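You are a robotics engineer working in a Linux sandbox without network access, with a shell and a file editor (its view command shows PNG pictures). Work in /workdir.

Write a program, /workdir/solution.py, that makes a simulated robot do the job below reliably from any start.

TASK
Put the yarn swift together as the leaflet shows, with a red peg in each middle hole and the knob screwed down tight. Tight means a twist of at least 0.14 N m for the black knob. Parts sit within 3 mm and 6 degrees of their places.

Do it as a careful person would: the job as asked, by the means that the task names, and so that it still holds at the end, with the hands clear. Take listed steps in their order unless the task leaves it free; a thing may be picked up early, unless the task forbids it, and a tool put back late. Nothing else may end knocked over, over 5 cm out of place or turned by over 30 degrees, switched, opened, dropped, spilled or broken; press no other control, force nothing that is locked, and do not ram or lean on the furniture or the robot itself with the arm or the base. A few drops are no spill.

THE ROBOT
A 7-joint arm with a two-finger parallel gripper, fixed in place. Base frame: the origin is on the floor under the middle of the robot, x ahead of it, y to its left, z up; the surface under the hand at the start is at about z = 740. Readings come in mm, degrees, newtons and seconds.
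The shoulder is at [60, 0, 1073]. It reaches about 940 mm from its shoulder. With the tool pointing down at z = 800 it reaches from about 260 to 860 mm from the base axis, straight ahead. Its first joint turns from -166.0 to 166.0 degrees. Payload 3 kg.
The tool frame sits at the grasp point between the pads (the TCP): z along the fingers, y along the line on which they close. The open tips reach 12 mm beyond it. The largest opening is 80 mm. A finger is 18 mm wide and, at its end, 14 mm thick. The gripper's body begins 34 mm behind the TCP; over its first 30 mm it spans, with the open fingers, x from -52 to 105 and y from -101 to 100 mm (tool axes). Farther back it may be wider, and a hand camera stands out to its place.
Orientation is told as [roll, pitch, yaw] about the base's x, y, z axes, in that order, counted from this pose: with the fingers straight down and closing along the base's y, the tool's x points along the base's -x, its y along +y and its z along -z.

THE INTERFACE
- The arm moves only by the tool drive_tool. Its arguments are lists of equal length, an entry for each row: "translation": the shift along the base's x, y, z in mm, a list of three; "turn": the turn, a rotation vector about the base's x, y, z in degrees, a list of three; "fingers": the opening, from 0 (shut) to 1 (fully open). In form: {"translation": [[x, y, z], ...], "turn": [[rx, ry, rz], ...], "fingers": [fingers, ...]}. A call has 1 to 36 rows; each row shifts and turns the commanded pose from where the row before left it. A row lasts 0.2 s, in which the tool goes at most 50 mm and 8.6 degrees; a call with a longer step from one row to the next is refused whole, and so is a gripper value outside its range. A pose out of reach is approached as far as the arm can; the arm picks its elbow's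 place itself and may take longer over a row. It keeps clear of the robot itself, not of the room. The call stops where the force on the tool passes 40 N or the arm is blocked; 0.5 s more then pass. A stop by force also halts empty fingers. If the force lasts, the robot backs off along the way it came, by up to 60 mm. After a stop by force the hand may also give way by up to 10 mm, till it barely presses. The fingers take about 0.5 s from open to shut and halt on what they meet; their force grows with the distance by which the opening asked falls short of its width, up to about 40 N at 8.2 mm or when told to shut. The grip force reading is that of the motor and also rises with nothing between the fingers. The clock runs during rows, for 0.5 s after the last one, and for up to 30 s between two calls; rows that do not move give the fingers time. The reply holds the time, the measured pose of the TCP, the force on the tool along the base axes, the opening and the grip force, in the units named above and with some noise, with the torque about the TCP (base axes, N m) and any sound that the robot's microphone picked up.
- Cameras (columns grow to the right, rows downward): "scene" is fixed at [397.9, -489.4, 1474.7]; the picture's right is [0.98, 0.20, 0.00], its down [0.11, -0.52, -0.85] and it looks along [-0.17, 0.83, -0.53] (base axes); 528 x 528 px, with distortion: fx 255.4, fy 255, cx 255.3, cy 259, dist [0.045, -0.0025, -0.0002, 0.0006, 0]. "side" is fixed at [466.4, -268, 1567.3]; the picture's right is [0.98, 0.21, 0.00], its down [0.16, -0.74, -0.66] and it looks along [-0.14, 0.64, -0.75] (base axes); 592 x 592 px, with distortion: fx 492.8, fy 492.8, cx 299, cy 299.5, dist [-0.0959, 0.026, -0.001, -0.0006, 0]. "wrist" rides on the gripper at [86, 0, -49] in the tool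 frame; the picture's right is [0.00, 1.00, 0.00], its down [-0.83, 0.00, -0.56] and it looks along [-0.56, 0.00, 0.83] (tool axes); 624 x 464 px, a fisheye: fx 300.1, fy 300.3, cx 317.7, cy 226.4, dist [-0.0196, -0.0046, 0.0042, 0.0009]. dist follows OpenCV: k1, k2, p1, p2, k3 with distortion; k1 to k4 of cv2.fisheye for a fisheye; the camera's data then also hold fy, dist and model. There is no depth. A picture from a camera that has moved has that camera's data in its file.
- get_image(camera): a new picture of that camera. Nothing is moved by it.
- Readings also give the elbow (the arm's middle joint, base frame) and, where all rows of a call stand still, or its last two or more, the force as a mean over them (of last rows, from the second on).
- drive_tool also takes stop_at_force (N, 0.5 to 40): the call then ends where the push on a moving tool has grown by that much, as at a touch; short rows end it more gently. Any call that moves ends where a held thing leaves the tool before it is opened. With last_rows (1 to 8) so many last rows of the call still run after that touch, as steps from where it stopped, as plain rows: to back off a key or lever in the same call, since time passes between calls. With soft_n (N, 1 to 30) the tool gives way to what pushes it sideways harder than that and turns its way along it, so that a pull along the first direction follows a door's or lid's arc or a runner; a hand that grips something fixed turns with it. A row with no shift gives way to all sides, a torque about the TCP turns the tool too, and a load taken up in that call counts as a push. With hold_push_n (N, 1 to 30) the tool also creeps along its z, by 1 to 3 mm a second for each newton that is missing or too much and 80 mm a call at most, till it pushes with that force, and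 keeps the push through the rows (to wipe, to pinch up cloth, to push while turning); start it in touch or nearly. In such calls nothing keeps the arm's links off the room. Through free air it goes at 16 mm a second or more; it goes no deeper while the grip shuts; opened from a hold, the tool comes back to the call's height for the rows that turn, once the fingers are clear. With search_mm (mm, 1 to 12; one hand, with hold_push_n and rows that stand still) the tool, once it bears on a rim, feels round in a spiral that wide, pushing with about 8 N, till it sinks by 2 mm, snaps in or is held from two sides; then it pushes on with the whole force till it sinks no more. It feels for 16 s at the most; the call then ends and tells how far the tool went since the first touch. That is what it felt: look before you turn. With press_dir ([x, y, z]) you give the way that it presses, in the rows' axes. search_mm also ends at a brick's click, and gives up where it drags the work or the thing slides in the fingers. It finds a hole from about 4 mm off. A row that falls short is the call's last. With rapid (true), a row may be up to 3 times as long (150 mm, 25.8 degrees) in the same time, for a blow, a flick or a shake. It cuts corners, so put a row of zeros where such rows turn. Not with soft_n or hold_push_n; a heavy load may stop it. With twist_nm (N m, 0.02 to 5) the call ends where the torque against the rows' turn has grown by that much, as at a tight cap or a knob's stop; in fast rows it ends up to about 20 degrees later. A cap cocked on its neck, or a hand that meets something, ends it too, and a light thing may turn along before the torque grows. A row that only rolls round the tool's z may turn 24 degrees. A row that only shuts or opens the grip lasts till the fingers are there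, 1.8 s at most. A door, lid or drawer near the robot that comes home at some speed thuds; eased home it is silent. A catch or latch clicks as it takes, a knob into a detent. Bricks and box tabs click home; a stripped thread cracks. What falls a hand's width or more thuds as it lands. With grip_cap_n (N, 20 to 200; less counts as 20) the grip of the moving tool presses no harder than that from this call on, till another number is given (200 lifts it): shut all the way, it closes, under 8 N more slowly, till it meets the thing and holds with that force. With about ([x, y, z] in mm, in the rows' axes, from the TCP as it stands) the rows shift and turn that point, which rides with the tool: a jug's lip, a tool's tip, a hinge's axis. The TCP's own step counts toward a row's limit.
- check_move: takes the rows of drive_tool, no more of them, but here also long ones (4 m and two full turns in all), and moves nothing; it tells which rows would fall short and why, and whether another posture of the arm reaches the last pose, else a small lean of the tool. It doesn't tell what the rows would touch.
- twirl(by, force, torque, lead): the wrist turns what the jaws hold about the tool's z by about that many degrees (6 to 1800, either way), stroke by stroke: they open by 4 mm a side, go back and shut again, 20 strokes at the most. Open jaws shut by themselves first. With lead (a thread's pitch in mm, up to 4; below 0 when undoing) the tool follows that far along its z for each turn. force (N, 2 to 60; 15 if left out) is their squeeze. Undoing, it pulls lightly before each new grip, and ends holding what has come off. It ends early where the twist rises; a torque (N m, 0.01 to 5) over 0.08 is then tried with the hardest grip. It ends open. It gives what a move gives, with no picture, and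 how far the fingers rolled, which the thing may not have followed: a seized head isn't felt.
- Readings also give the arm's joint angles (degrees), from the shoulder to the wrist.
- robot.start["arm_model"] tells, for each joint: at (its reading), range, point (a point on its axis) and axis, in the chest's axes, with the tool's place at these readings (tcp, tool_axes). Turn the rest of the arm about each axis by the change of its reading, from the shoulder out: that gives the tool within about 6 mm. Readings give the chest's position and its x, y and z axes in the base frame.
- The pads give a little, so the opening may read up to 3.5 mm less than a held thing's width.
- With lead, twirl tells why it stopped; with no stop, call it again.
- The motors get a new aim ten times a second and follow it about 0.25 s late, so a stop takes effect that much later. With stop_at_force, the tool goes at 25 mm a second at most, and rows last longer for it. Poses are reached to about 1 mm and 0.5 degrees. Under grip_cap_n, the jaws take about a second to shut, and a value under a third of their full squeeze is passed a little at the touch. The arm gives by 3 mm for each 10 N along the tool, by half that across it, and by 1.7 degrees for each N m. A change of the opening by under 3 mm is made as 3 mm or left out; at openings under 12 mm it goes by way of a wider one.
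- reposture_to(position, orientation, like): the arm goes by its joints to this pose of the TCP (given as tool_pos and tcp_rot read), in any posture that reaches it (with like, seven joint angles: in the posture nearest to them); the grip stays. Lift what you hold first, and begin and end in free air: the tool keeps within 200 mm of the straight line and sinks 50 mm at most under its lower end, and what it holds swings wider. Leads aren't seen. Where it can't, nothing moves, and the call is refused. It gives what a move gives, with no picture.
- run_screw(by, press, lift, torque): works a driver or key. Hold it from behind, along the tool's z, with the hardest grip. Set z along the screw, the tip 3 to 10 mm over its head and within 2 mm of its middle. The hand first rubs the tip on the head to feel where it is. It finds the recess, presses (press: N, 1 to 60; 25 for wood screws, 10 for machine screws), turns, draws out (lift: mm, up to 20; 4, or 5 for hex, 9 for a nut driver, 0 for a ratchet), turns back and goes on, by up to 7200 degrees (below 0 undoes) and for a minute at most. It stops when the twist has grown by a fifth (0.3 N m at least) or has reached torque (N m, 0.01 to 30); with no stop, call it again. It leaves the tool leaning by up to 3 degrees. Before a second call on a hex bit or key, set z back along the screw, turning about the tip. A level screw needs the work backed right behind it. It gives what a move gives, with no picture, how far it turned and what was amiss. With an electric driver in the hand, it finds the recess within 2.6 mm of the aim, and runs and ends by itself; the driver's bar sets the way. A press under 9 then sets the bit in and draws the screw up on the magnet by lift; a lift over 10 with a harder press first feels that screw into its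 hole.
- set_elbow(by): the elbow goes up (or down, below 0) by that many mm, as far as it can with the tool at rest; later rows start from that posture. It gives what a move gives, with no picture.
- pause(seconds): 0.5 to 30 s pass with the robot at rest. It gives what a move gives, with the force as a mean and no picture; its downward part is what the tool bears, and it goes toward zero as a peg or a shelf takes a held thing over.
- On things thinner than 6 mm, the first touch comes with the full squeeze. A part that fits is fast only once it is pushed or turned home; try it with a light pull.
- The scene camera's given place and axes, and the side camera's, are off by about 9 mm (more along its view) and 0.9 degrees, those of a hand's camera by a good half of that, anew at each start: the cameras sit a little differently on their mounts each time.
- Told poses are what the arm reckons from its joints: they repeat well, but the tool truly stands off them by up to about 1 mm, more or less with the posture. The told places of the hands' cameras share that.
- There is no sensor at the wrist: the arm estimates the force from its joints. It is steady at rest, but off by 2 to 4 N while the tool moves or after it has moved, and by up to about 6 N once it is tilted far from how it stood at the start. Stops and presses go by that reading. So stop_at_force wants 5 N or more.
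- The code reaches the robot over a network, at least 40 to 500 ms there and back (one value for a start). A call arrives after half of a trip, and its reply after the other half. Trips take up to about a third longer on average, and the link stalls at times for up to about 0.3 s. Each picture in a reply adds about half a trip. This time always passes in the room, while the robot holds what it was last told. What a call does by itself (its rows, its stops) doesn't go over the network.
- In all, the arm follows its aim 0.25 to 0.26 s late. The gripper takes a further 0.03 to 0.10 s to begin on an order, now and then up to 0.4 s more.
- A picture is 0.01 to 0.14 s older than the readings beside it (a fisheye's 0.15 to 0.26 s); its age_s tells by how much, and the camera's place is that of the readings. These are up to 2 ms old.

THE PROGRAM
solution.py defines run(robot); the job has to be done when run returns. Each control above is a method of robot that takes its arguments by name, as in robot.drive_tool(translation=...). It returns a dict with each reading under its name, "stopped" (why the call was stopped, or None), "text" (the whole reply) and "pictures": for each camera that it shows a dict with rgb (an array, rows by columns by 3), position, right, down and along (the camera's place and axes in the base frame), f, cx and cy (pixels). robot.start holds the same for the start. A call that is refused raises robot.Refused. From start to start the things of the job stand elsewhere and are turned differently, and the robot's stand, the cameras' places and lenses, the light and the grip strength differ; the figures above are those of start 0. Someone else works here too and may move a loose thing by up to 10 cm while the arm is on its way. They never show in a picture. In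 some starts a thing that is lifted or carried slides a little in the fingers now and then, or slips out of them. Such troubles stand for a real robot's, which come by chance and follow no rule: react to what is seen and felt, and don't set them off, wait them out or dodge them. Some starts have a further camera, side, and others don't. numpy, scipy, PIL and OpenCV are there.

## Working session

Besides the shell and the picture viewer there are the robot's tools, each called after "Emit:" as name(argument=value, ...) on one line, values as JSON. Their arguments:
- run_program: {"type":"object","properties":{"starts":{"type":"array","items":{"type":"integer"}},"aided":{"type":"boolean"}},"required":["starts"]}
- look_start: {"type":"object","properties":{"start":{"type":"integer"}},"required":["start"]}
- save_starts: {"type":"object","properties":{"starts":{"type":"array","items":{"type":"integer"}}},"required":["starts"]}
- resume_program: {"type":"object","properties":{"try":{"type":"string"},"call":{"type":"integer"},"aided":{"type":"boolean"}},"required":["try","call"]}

Start 0 reads:
clock: 0.0
tool_pos: [348.9, 367.0, 1082.2]
tcp_rot: [0.0, -0.1, -0.1]
wrist_force: [0.0, 0.0, 0.0]
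wrist_torque: [0.0, 0.0, 0.0]
finger_gap: 80.1
finger_force: 0.0
joint angles: [50.7, -14.3, 1.0, 132.7, 0.2, 61.5, 51.7]
elbow: [60.1, 1.9, 1399.9]
chest position: [-0.1, 0.1, 1072.9]
chest axes: [[1.0, 0.0, 0.0], [0.0, 1.0, 0.0], [0.0, 0.0, 1.0]]
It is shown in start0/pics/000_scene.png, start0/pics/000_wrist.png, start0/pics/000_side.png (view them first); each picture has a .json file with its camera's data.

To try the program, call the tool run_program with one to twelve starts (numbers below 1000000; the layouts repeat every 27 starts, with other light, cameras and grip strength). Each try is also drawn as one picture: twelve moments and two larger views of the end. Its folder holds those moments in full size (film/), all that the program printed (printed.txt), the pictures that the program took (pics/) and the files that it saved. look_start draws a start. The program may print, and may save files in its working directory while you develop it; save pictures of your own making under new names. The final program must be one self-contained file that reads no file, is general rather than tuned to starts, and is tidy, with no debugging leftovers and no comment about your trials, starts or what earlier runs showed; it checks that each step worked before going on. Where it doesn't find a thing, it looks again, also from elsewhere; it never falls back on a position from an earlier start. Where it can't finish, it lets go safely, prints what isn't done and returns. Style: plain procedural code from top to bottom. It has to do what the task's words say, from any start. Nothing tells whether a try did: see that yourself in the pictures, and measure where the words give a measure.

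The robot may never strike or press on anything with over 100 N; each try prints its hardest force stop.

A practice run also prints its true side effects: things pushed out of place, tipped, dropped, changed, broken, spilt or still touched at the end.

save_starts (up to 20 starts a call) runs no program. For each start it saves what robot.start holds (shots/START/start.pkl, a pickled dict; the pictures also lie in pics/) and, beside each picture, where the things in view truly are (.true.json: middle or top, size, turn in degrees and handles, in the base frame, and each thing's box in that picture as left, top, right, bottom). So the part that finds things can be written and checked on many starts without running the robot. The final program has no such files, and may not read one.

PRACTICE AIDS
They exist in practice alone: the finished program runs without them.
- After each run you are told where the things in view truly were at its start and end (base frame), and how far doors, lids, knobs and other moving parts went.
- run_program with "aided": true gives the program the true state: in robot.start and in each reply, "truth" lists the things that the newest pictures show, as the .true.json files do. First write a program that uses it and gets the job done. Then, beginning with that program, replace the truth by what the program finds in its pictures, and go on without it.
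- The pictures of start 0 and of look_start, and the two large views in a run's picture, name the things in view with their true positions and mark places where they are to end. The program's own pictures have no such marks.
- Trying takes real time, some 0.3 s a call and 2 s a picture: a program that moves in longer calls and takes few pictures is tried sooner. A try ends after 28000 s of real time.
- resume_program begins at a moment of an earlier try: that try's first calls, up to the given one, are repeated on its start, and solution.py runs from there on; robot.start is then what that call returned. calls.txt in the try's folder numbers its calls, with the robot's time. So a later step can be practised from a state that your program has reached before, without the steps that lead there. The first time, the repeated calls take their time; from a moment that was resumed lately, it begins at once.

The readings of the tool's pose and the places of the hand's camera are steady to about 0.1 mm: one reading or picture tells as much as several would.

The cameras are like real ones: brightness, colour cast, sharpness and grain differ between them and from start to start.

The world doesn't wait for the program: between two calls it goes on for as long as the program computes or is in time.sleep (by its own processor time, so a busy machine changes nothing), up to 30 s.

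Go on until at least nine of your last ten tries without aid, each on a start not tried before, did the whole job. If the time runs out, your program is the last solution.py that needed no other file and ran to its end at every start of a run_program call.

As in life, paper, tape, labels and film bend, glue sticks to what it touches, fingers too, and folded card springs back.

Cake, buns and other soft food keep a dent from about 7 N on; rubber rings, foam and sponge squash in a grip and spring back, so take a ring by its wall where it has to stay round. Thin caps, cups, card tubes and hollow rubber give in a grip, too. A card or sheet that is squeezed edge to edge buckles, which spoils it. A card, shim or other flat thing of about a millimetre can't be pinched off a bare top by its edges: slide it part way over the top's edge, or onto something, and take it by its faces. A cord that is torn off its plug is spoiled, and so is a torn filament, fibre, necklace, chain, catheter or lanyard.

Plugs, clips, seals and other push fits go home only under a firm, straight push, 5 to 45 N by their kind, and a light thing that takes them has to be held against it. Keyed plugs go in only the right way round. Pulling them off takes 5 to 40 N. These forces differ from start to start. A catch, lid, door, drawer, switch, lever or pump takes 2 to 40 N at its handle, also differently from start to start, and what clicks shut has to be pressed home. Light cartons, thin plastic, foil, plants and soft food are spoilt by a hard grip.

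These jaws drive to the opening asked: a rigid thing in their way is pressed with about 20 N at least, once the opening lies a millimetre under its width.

```bash
cd /workdir; ls -laR . | head -50; for f in start0/pics/*.json; do echo $f; cat $f; echo; done; nproc; free -g; python3 -c "import cv2, numpy, scipy; print(cv2.__version__, numpy.__version__, scipy.__version__)"
```

```text
.:
total 16
drwxr-xr-x  4 agent agent 4096 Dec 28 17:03 .
drwxr-xr-x 22 root  root  4096 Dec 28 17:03 ..
drwxr-xr-x  2 agent agent 4096 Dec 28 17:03 pics
drwxr-xr-x  3 agent agent 4096 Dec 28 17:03 start0

./pics:
total 8
drwxr-xr-x 2 agent agent 4096 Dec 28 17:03 .
drwxr-xr-x 4 agent agent 4096 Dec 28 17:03 ..

./start0:
total 12
drwxr-xr-x 3 agent agent 4096 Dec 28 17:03 .
drwxr-xr-x 4 agent agent 4096 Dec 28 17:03 ..
drwxr-xr-x 2 agent agent 4096 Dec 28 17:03 pics

./start0/pics:
total 1228
drwxr-xr-x 2 agent agent   4096 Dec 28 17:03 .
drwxr-xr-x 3 agent agent   4096 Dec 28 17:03 ..
-rw-r--r-- 1 agent agent    274 Jan  1  1970 000_scene.json
-rw-r--r-- 1 agent agent 337087 Jan  1  1970 000_scene.png
-rw-r--r-- 1 agent agent    273 Jan  1  1970 000_side.json
-rw-r--r-- 1 agent agent 503631 Jan  1  1970 000_side.png
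-rw-r--r-- 1 agent agent    269 Jan  1  1970 000_wrist.json
-rw-r--r-- 1 agent agent 391265 Jan  1  1970 000_wrist.png
start0/pics/000_scene.json
{"position": [397.9, -489.4, 1474.7], "right": [0.9798, 0.2001, 0.0], "down": [0.1065, -0.5216, -0.8465], "along": [-0.1694, 0.8294, -0.5323], "f": 255.4, "cx": 255.3, "cy": 259.0, "fy": 255.0, "dist": [0.045, -0.0025, -0.0002, 0.0006, 0], "model": "radial", "age_s": 0.085}
start0/pics/000_side.json
{"position": [466.4, -268.0, 1567.3], "right": [0.9784, 0.2066, 0.0], "down": [0.1554, -0.7359, -0.659], "along": [-0.1361, 0.6448, -0.7521], "f": 492.8, "cx": 299.0, "cy": 299.5, "fy": 492.8, "dist": [-0.0959, 0.026, -0.001, -0.0006, 0], "model": "radial", "age_s": 0.106}
start0/pics/000_wrist.json
{"position": [263.0, 367.5, 1130.9], "right": [0.0012, 1.0, 0.0005], "down": [0.827, -0.0013, 0.5622], "along": [0.5622, -0.0004, -0.827], "f": 300.1, "cx": 317.7, "cy": 226.4, "fy": 300.3, "dist": [-0.0196, -0.0046, 0.0042, 0.0009], "model": "fisheye", "age_s": 0.207}
2
               total        used        free      shared  buff/cache   available
Mem:               3           0           3           0           0           3
Swap:              0           0           0
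4.12.0 2.3.5 1.16.1
```

View /workdir/start0/pics/000_scene.png

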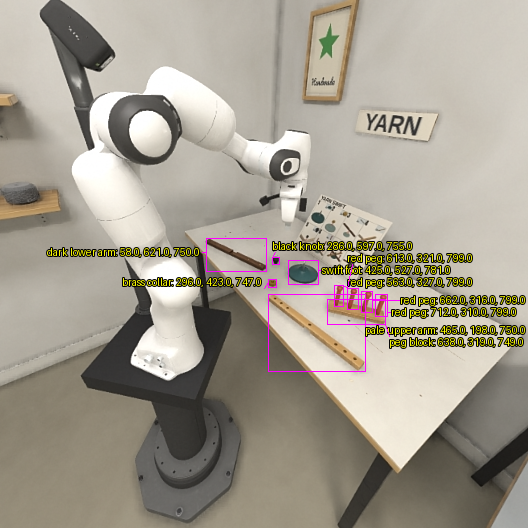

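View /workdir/start0/pics/000_wrist.png

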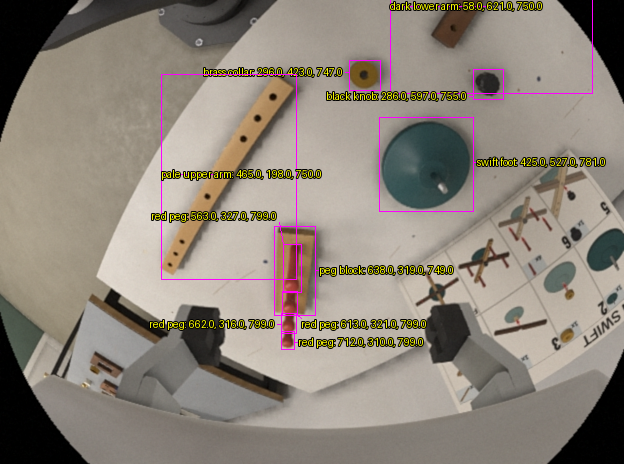

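View /workdir/start0/pics/000_side.png

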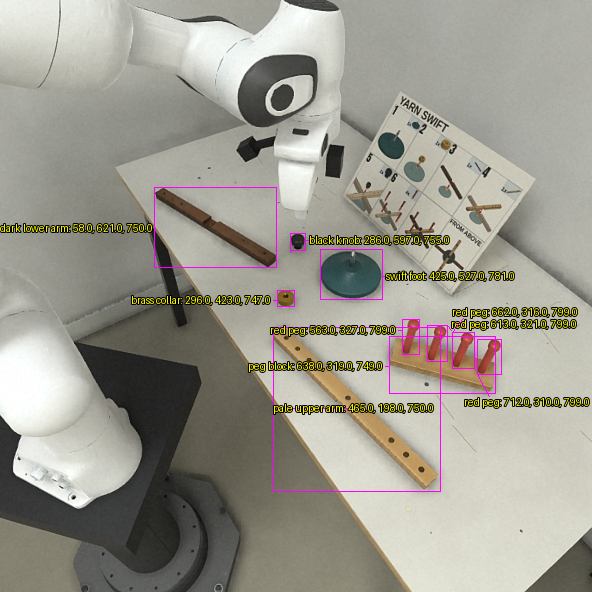

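Emit:
save_starts(starts=[0,1,2,3,4,5,6,7,8,9,10,11,12,13,14,15,16,17,18,19])

```text
shots/0: start.pkl, pics/000_scene.true.json, pics/000_wrist.true.json, pics/000_side.true.json
shots/1: start.pkl, pics/000_scene.true.json, pics/000_wrist.true.json, pics/000_side.true.json
shots/2: start.pkl, pics/000_scene.true.json, pics/000_wrist.true.json, pics/000_side.true.json
shots/3: start.pkl, pics/000_scene.true.json, pics/000_wrist.true.json, pics/000_side.true.json
shots/4: start.pkl, pics/000_scene.true.json, pics/000_wrist.true.json, pics/000_side.true.json
shots/5: start.pkl, pics/000_scene.true.json, pics/000_wrist.true.json, pics/000_side.true.json
shots/6: start.pkl, pics/000_scene.true.json, pics/000_wrist.true.json, pics/000_side.true.json
shots/7: start.pkl, pics/000_scene.true.json, pics/000_wrist.true.json, pics/000_side.true.json
shots/8: start.pkl, pics/000_scene.true.json, pics/000_wrist.true.json, pics/000_side.true.json
shots/9: start.pkl, pics/000_scene.true.json, pics/000_wrist.true.json, pics/000_side.true.json
shots/10: start.pkl, pics/000_scene.true.json, pics/000_wrist.true.json, pics/000_side.true.json
shots/11: start.pkl, pics/000_scene.true.json, pics/000_wrist.true.json, pics/000_side.true.json
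shots/12: start.pkl, pics/000_scene.true.json, pics/000_wrist.true.json, pics/000_side.true.json
shots/13: start.pkl, pics/000_scene.true.json, pics/000_wrist.true.json, pics/000_side.true.json
shots/14: start.pkl, pics/000_scene.true.json, pics/000_wrist.true.json, pics/000_side.true.json
shots/15: start.pkl, pics/000_scene.true.json, pics/000_wrist.true.json, pics/000_side.true.json
shots/16: start.pkl, pics/000_scene.true.json, pics/000_wrist.true.json, pics/000_side.true.json
shots/17: start.pkl, pics/000_scene.true.json, pics/000_wrist.true.json, pics/000_side.true.json
shots/18: start.pkl, pics/000_scene.true.json, pics/000_wrist.true.json, pics/000_side.true.json
shots/19: start.pkl, pics/000_scene.true.json, pics/000_wrist.true.json, pics/000_side.true.json
```

```bash
cd /workdir; ls -R shots | head -40; ls pics; for f in shots/0/pics/*.true.json; do echo $f; cat $f; echo; done
```

```text
shots:
0
1
10
11
12
13
14
15
16
17
18
19
2
3
4
5
6
7
8
9

shots/0:
pics
start.pkl

shots/0/pics:
000_scene.json
000_scene.png
000_scene.true.json
000_side.json
000_side.png
000_side.true.json
000_wrist.json
000_wrist.png
000_wrist.true.json

shots/1:
pics
start.pkl
shots/0/pics/000_scene.true.json
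{"time_s": 0.0, "things": [{"name": "swift foot", "centre": [425.0, 527.0, 781.0], "size": [140.0, 140.0, 81.0], "yaw": -67.0, "tilt": 0, "foot_top_z": [740.0, 821.0], "box": [288, 260, 318, 284]}, {"name": "brass collar", "centre": [296.0, 423.0, 747.0], "size": [36.0, 36.0, 14.0], "yaw": 20.0, "tilt": 0, "foot_top_z": [740.0, 754.0], "box": [268, 279, 276, 287]}, {"name": "dark lower arm", "centre": [58.0, 621.0, 750.0], "size": [410.0, 30.0, 20.0], "yaw": -28.0, "tilt": 0, "foot_top_z": [740.0, 760.0], "box": [206, 238, 266, 271]}, {"name": "pale upper arm", "centre": [465.0, 198.0, 750.0], "size": [410.0, 30.0, 20.0], "yaw": -38.0, "tilt": 0, "foot_top_z": [740.0, 760.0], "box": [268, 294, 365, 371]}, {"name": "red peg", "centre": [563.0, 327.0, 799.0], "size": [22.0, 22.0, 108.0], "yaw": -7.0, "tilt": 0, "foot_top_z": [745.0, 853.0], "box": [334, 285, 343, 306]}, {"name": "red peg", "centre": [613.0, 321.0, 799.0], "size": [22.0, 22.0, 108.0], "yaw": -7.0, "tilt": 0, "foot_top_z": [745.0, 853.0], "box": [347, 288, 358, 309]}, {"name": "red peg", "centre": [662.0, 316.0, 799.0], "size": [22.0, 22.0, 108.0], "yaw": -7.0, "tilt": 0, "foot_top_z": [745.0, 853.0], "box": [361, 291, 372, 312]}, {"name": "red peg", "centre": [712.0, 310.0, 799.0], "size": [22.0, 22.0, 108.0], "yaw": -7.0, "tilt": 0, "foot_top_z": [745.0, 853.0], "box": [375, 294, 387, 316]}, {"name": "black knob", "centre": [286.0, 597.0, 755.0], "size": [33.0, 33.0, 30.0], "yaw": -119.0, "tilt": 0, "foot_top_z": [740.0, 770.0], "box": [272, 257, 279, 264]}, {"name": "peg block", "centre": [638.0, 319.0, 749.0], "size": [200.0, 60.0, 18.0], "yaw": -7.0, "tilt": 0, "foot_top_z": [740.0, 758.0], "box": [327, 299, 385, 324]}]}
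shots/0/pics/000_side.true.json
{"time_s": 0.0, "things": [{"name": "swift foot", "centre": [425.0, 527.0, 781.0], "size": [140.0, 140.0, 81.0], "yaw": -67.0, "tilt": 0, "foot_top_z": [740.0, 821.0], "box": [320, 249, 382, 299]}, {"name": "brass collar", "centre": [296.0, 423.0, 747.0], "size": [36.0, 36.0, 14.0], "yaw": 20.0, "tilt": 0, "foot_top_z": [740.0, 754.0], "box": [277, 290, 294, 306]}, {"name": "dark lower arm", "centre": [58.0, 621.0, 750.0], "size": [410.0, 30.0, 20.0], "yaw": -28.0, "tilt": 0, "foot_top_z": [740.0, 760.0], "box": [154, 187, 276, 267]}, {"name": "pale upper arm", "centre": [465.0, 198.0, 750.0], "size": [410.0, 30.0, 20.0], "yaw": -38.0, "tilt": 0, "foot_top_z": [740.0, 760.0], "box": [273, 327, 440, 491]}, {"name": "red peg", "centre": [563.0, 327.0, 799.0], "size": [22.0, 22.0, 108.0], "yaw": -7.0, "tilt": 0, "foot_top_z": [745.0, 853.0], "box": [402, 319, 419, 354]}, {"name": "red peg", "centre": [613.0, 321.0, 799.0], "size": [22.0, 22.0, 108.0], "yaw": -7.0, "tilt": 0, "foot_top_z": [745.0, 853.0], "box": [427, 325, 447, 361]}, {"name": "red peg", "centre": [662.0, 316.0, 799.0], "size": [22.0, 22.0, 108.0], "yaw": -7.0, "tilt": 0, "foot_top_z": [745.0, 853.0], "box": [452, 332, 474, 368]}, {"name": "red peg", "centre": [712.0, 310.0, 799.0], "size": [22.0, 22.0, 108.0], "yaw": -7.0, "tilt": 0, "foot_top_z": [745.0, 853.0], "box": [477, 339, 501, 374]}, {"name": "black knob", "centre": [286.0, 597.0, 755.0], "size": [33.0, 33.0, 30.0], "yaw": -119.0, "tilt": 0, "foot_top_z": [740.0, 770.0], "box": [290, 233, 305, 250]}, {"name": "peg block", "centre": [638.0, 319.0, 749.0], "size": [200.0, 60.0, 18.0], "yaw": -7.0, "tilt": 0, "foot_top_z": [740.0, 758.0], "box": [389, 336, 495, 393]}]}
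shots/0/pics/000_wrist.true.json
{"time_s": 0.0, "things": [{"name": "swift foot", "centre": [425.0, 527.0, 781.0], "size": [140.0, 140.0, 81.0], "yaw": -67.0, "tilt": 0, "foot_top_z": [740.0, 821.0], "box": [379, 117, 473, 211]}, {"name": "brass collar", "centre": [296.0, 423.0, 747.0], "size": [36.0, 36.0, 14.0], "yaw": 20.0, "tilt": 0, "foot_top_z": [740.0, 754.0], "box": [349, 60, 380, 90]}, {"name": "dark lower arm", "centre": [58.0, 621.0, 750.0], "size": [410.0, 30.0, 20.0], "yaw": -28.0, "tilt": 0, "foot_top_z": [740.0, 760.0], "box": [390, -102, 592, 93]}, {"name": "pale upper arm", "centre": [465.0, 198.0, 750.0], "size": [410.0, 30.0, 20.0], "yaw": -38.0, "tilt": 0, "foot_top_z": [740.0, 760.0], "box": [161, 74, 296, 279]}, {"name": "red peg", "centre": [563.0, 327.0, 799.0], "size": [22.0, 22.0, 108.0], "yaw": -7.0, "tilt": 0, "foot_top_z": [745.0, 853.0], "box": [283, 244, 301, 292]}, {"name": "red peg", "centre": [613.0, 321.0, 799.0], "size": [22.0, 22.0, 108.0], "yaw": -7.0, "tilt": 0, "foot_top_z": [745.0, 853.0], "box": [282, 291, 297, 315]}, {"name": "red peg", "centre": [662.0, 316.0, 799.0], "size": [22.0, 22.0, 108.0], "yaw": -7.0, "tilt": 0, "foot_top_z": [745.0, 853.0], "box": [281, 313, 296, 333]}, {"name": "red peg", "centre": [712.0, 310.0, 799.0], "size": [22.0, 22.0, 108.0], "yaw": -7.0, "tilt": 0, "foot_top_z": [745.0, 853.0], "box": [281, 331, 294, 349]}, {"name": "black knob", "centre": [286.0, 597.0, 755.0], "size": [33.0, 33.0, 30.0], "yaw": -119.0, "tilt": 0, "foot_top_z": [740.0, 770.0], "box": [473, 69, 503, 99]}, {"name": "peg block", "centre": [638.0, 319.0, 749.0], "size": [200.0, 60.0, 18.0], "yaw": -7.0, "tilt": 0, "foot_top_z": [740.0, 758.0], "box": [274, 226, 315, 315]}]}
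```

Emit:
save_starts(starts=[20,21,22,23,24,25,26,27,28,29,30,31,32,33,34,35,36,37,38,39])

```text
shots/20: start.pkl, pics/000_scene.true.json, pics/000_wrist.true.json, pics/000_side.true.json
shots/21: start.pkl, pics/000_scene.true.json, pics/000_wrist.true.json, pics/000_side.true.json
shots/22: start.pkl, pics/000_scene.true.json, pics/000_wrist.true.json, pics/000_side.true.json
shots/23: start.pkl, pics/000_scene.true.json, pics/000_wrist.true.json, pics/000_side.true.json
shots/24: start.pkl, pics/000_scene.true.json, pics/000_wrist.true.json, pics/000_side.true.json
shots/25: start.pkl, pics/000_scene.true.json, pics/000_wrist.true.json, pics/000_side.true.json
shots/26: start.pkl, pics/000_scene.true.json, pics/000_wrist.true.json, pics/000_side.true.json
shots/27: start.pkl, pics/000_scene.true.json, pics/000_wrist.true.json, pics/000_side.true.json
shots/28: start.pkl, pics/000_scene.true.json, pics/000_wrist.true.json, pics/000_side.true.json
shots/29: start.pkl, pics/000_scene.true.json, pics/000_wrist.true.json, pics/000_side.true.json
shots/30: start.pkl, pics/000_scene.true.json, pics/000_wrist.true.json, pics/000_side.true.json
shots/31: start.pkl, pics/000_scene.true.json, pics/000_wrist.true.json, pics/000_side.true.json
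shots/32: start.pkl, pics/000_scene.true.json, pics/000_wrist.true.json, pics/000_side.true.json
shots/33: start.pkl, pics/000_scene.true.json, pics/000_wrist.true.json, pics/000_side.true.json
shots/34: start.pkl, pics/000_scene.true.json, pics/000_wrist.true.json, pics/000_side.true.json
shots/35: start.pkl, pics/000_scene.true.json, pics/000_wrist.true.json, pics/000_side.true.json
shots/36: start.pkl, pics/000_scene.true.json, pics/000_wrist.true.json, pics/000_side.true.json
shots/37: start.pkl, pics/000_scene.true.json, pics/000_wrist.true.json, pics/000_side.true.json
shots/38: start.pkl, pics/000_scene.true.json, pics/000_wrist.true.json, pics/000_side.true.json
shots/39: start.pkl, pics/000_scene.true.json, pics/000_wrist.true.json, pics/000_side.true.json
```

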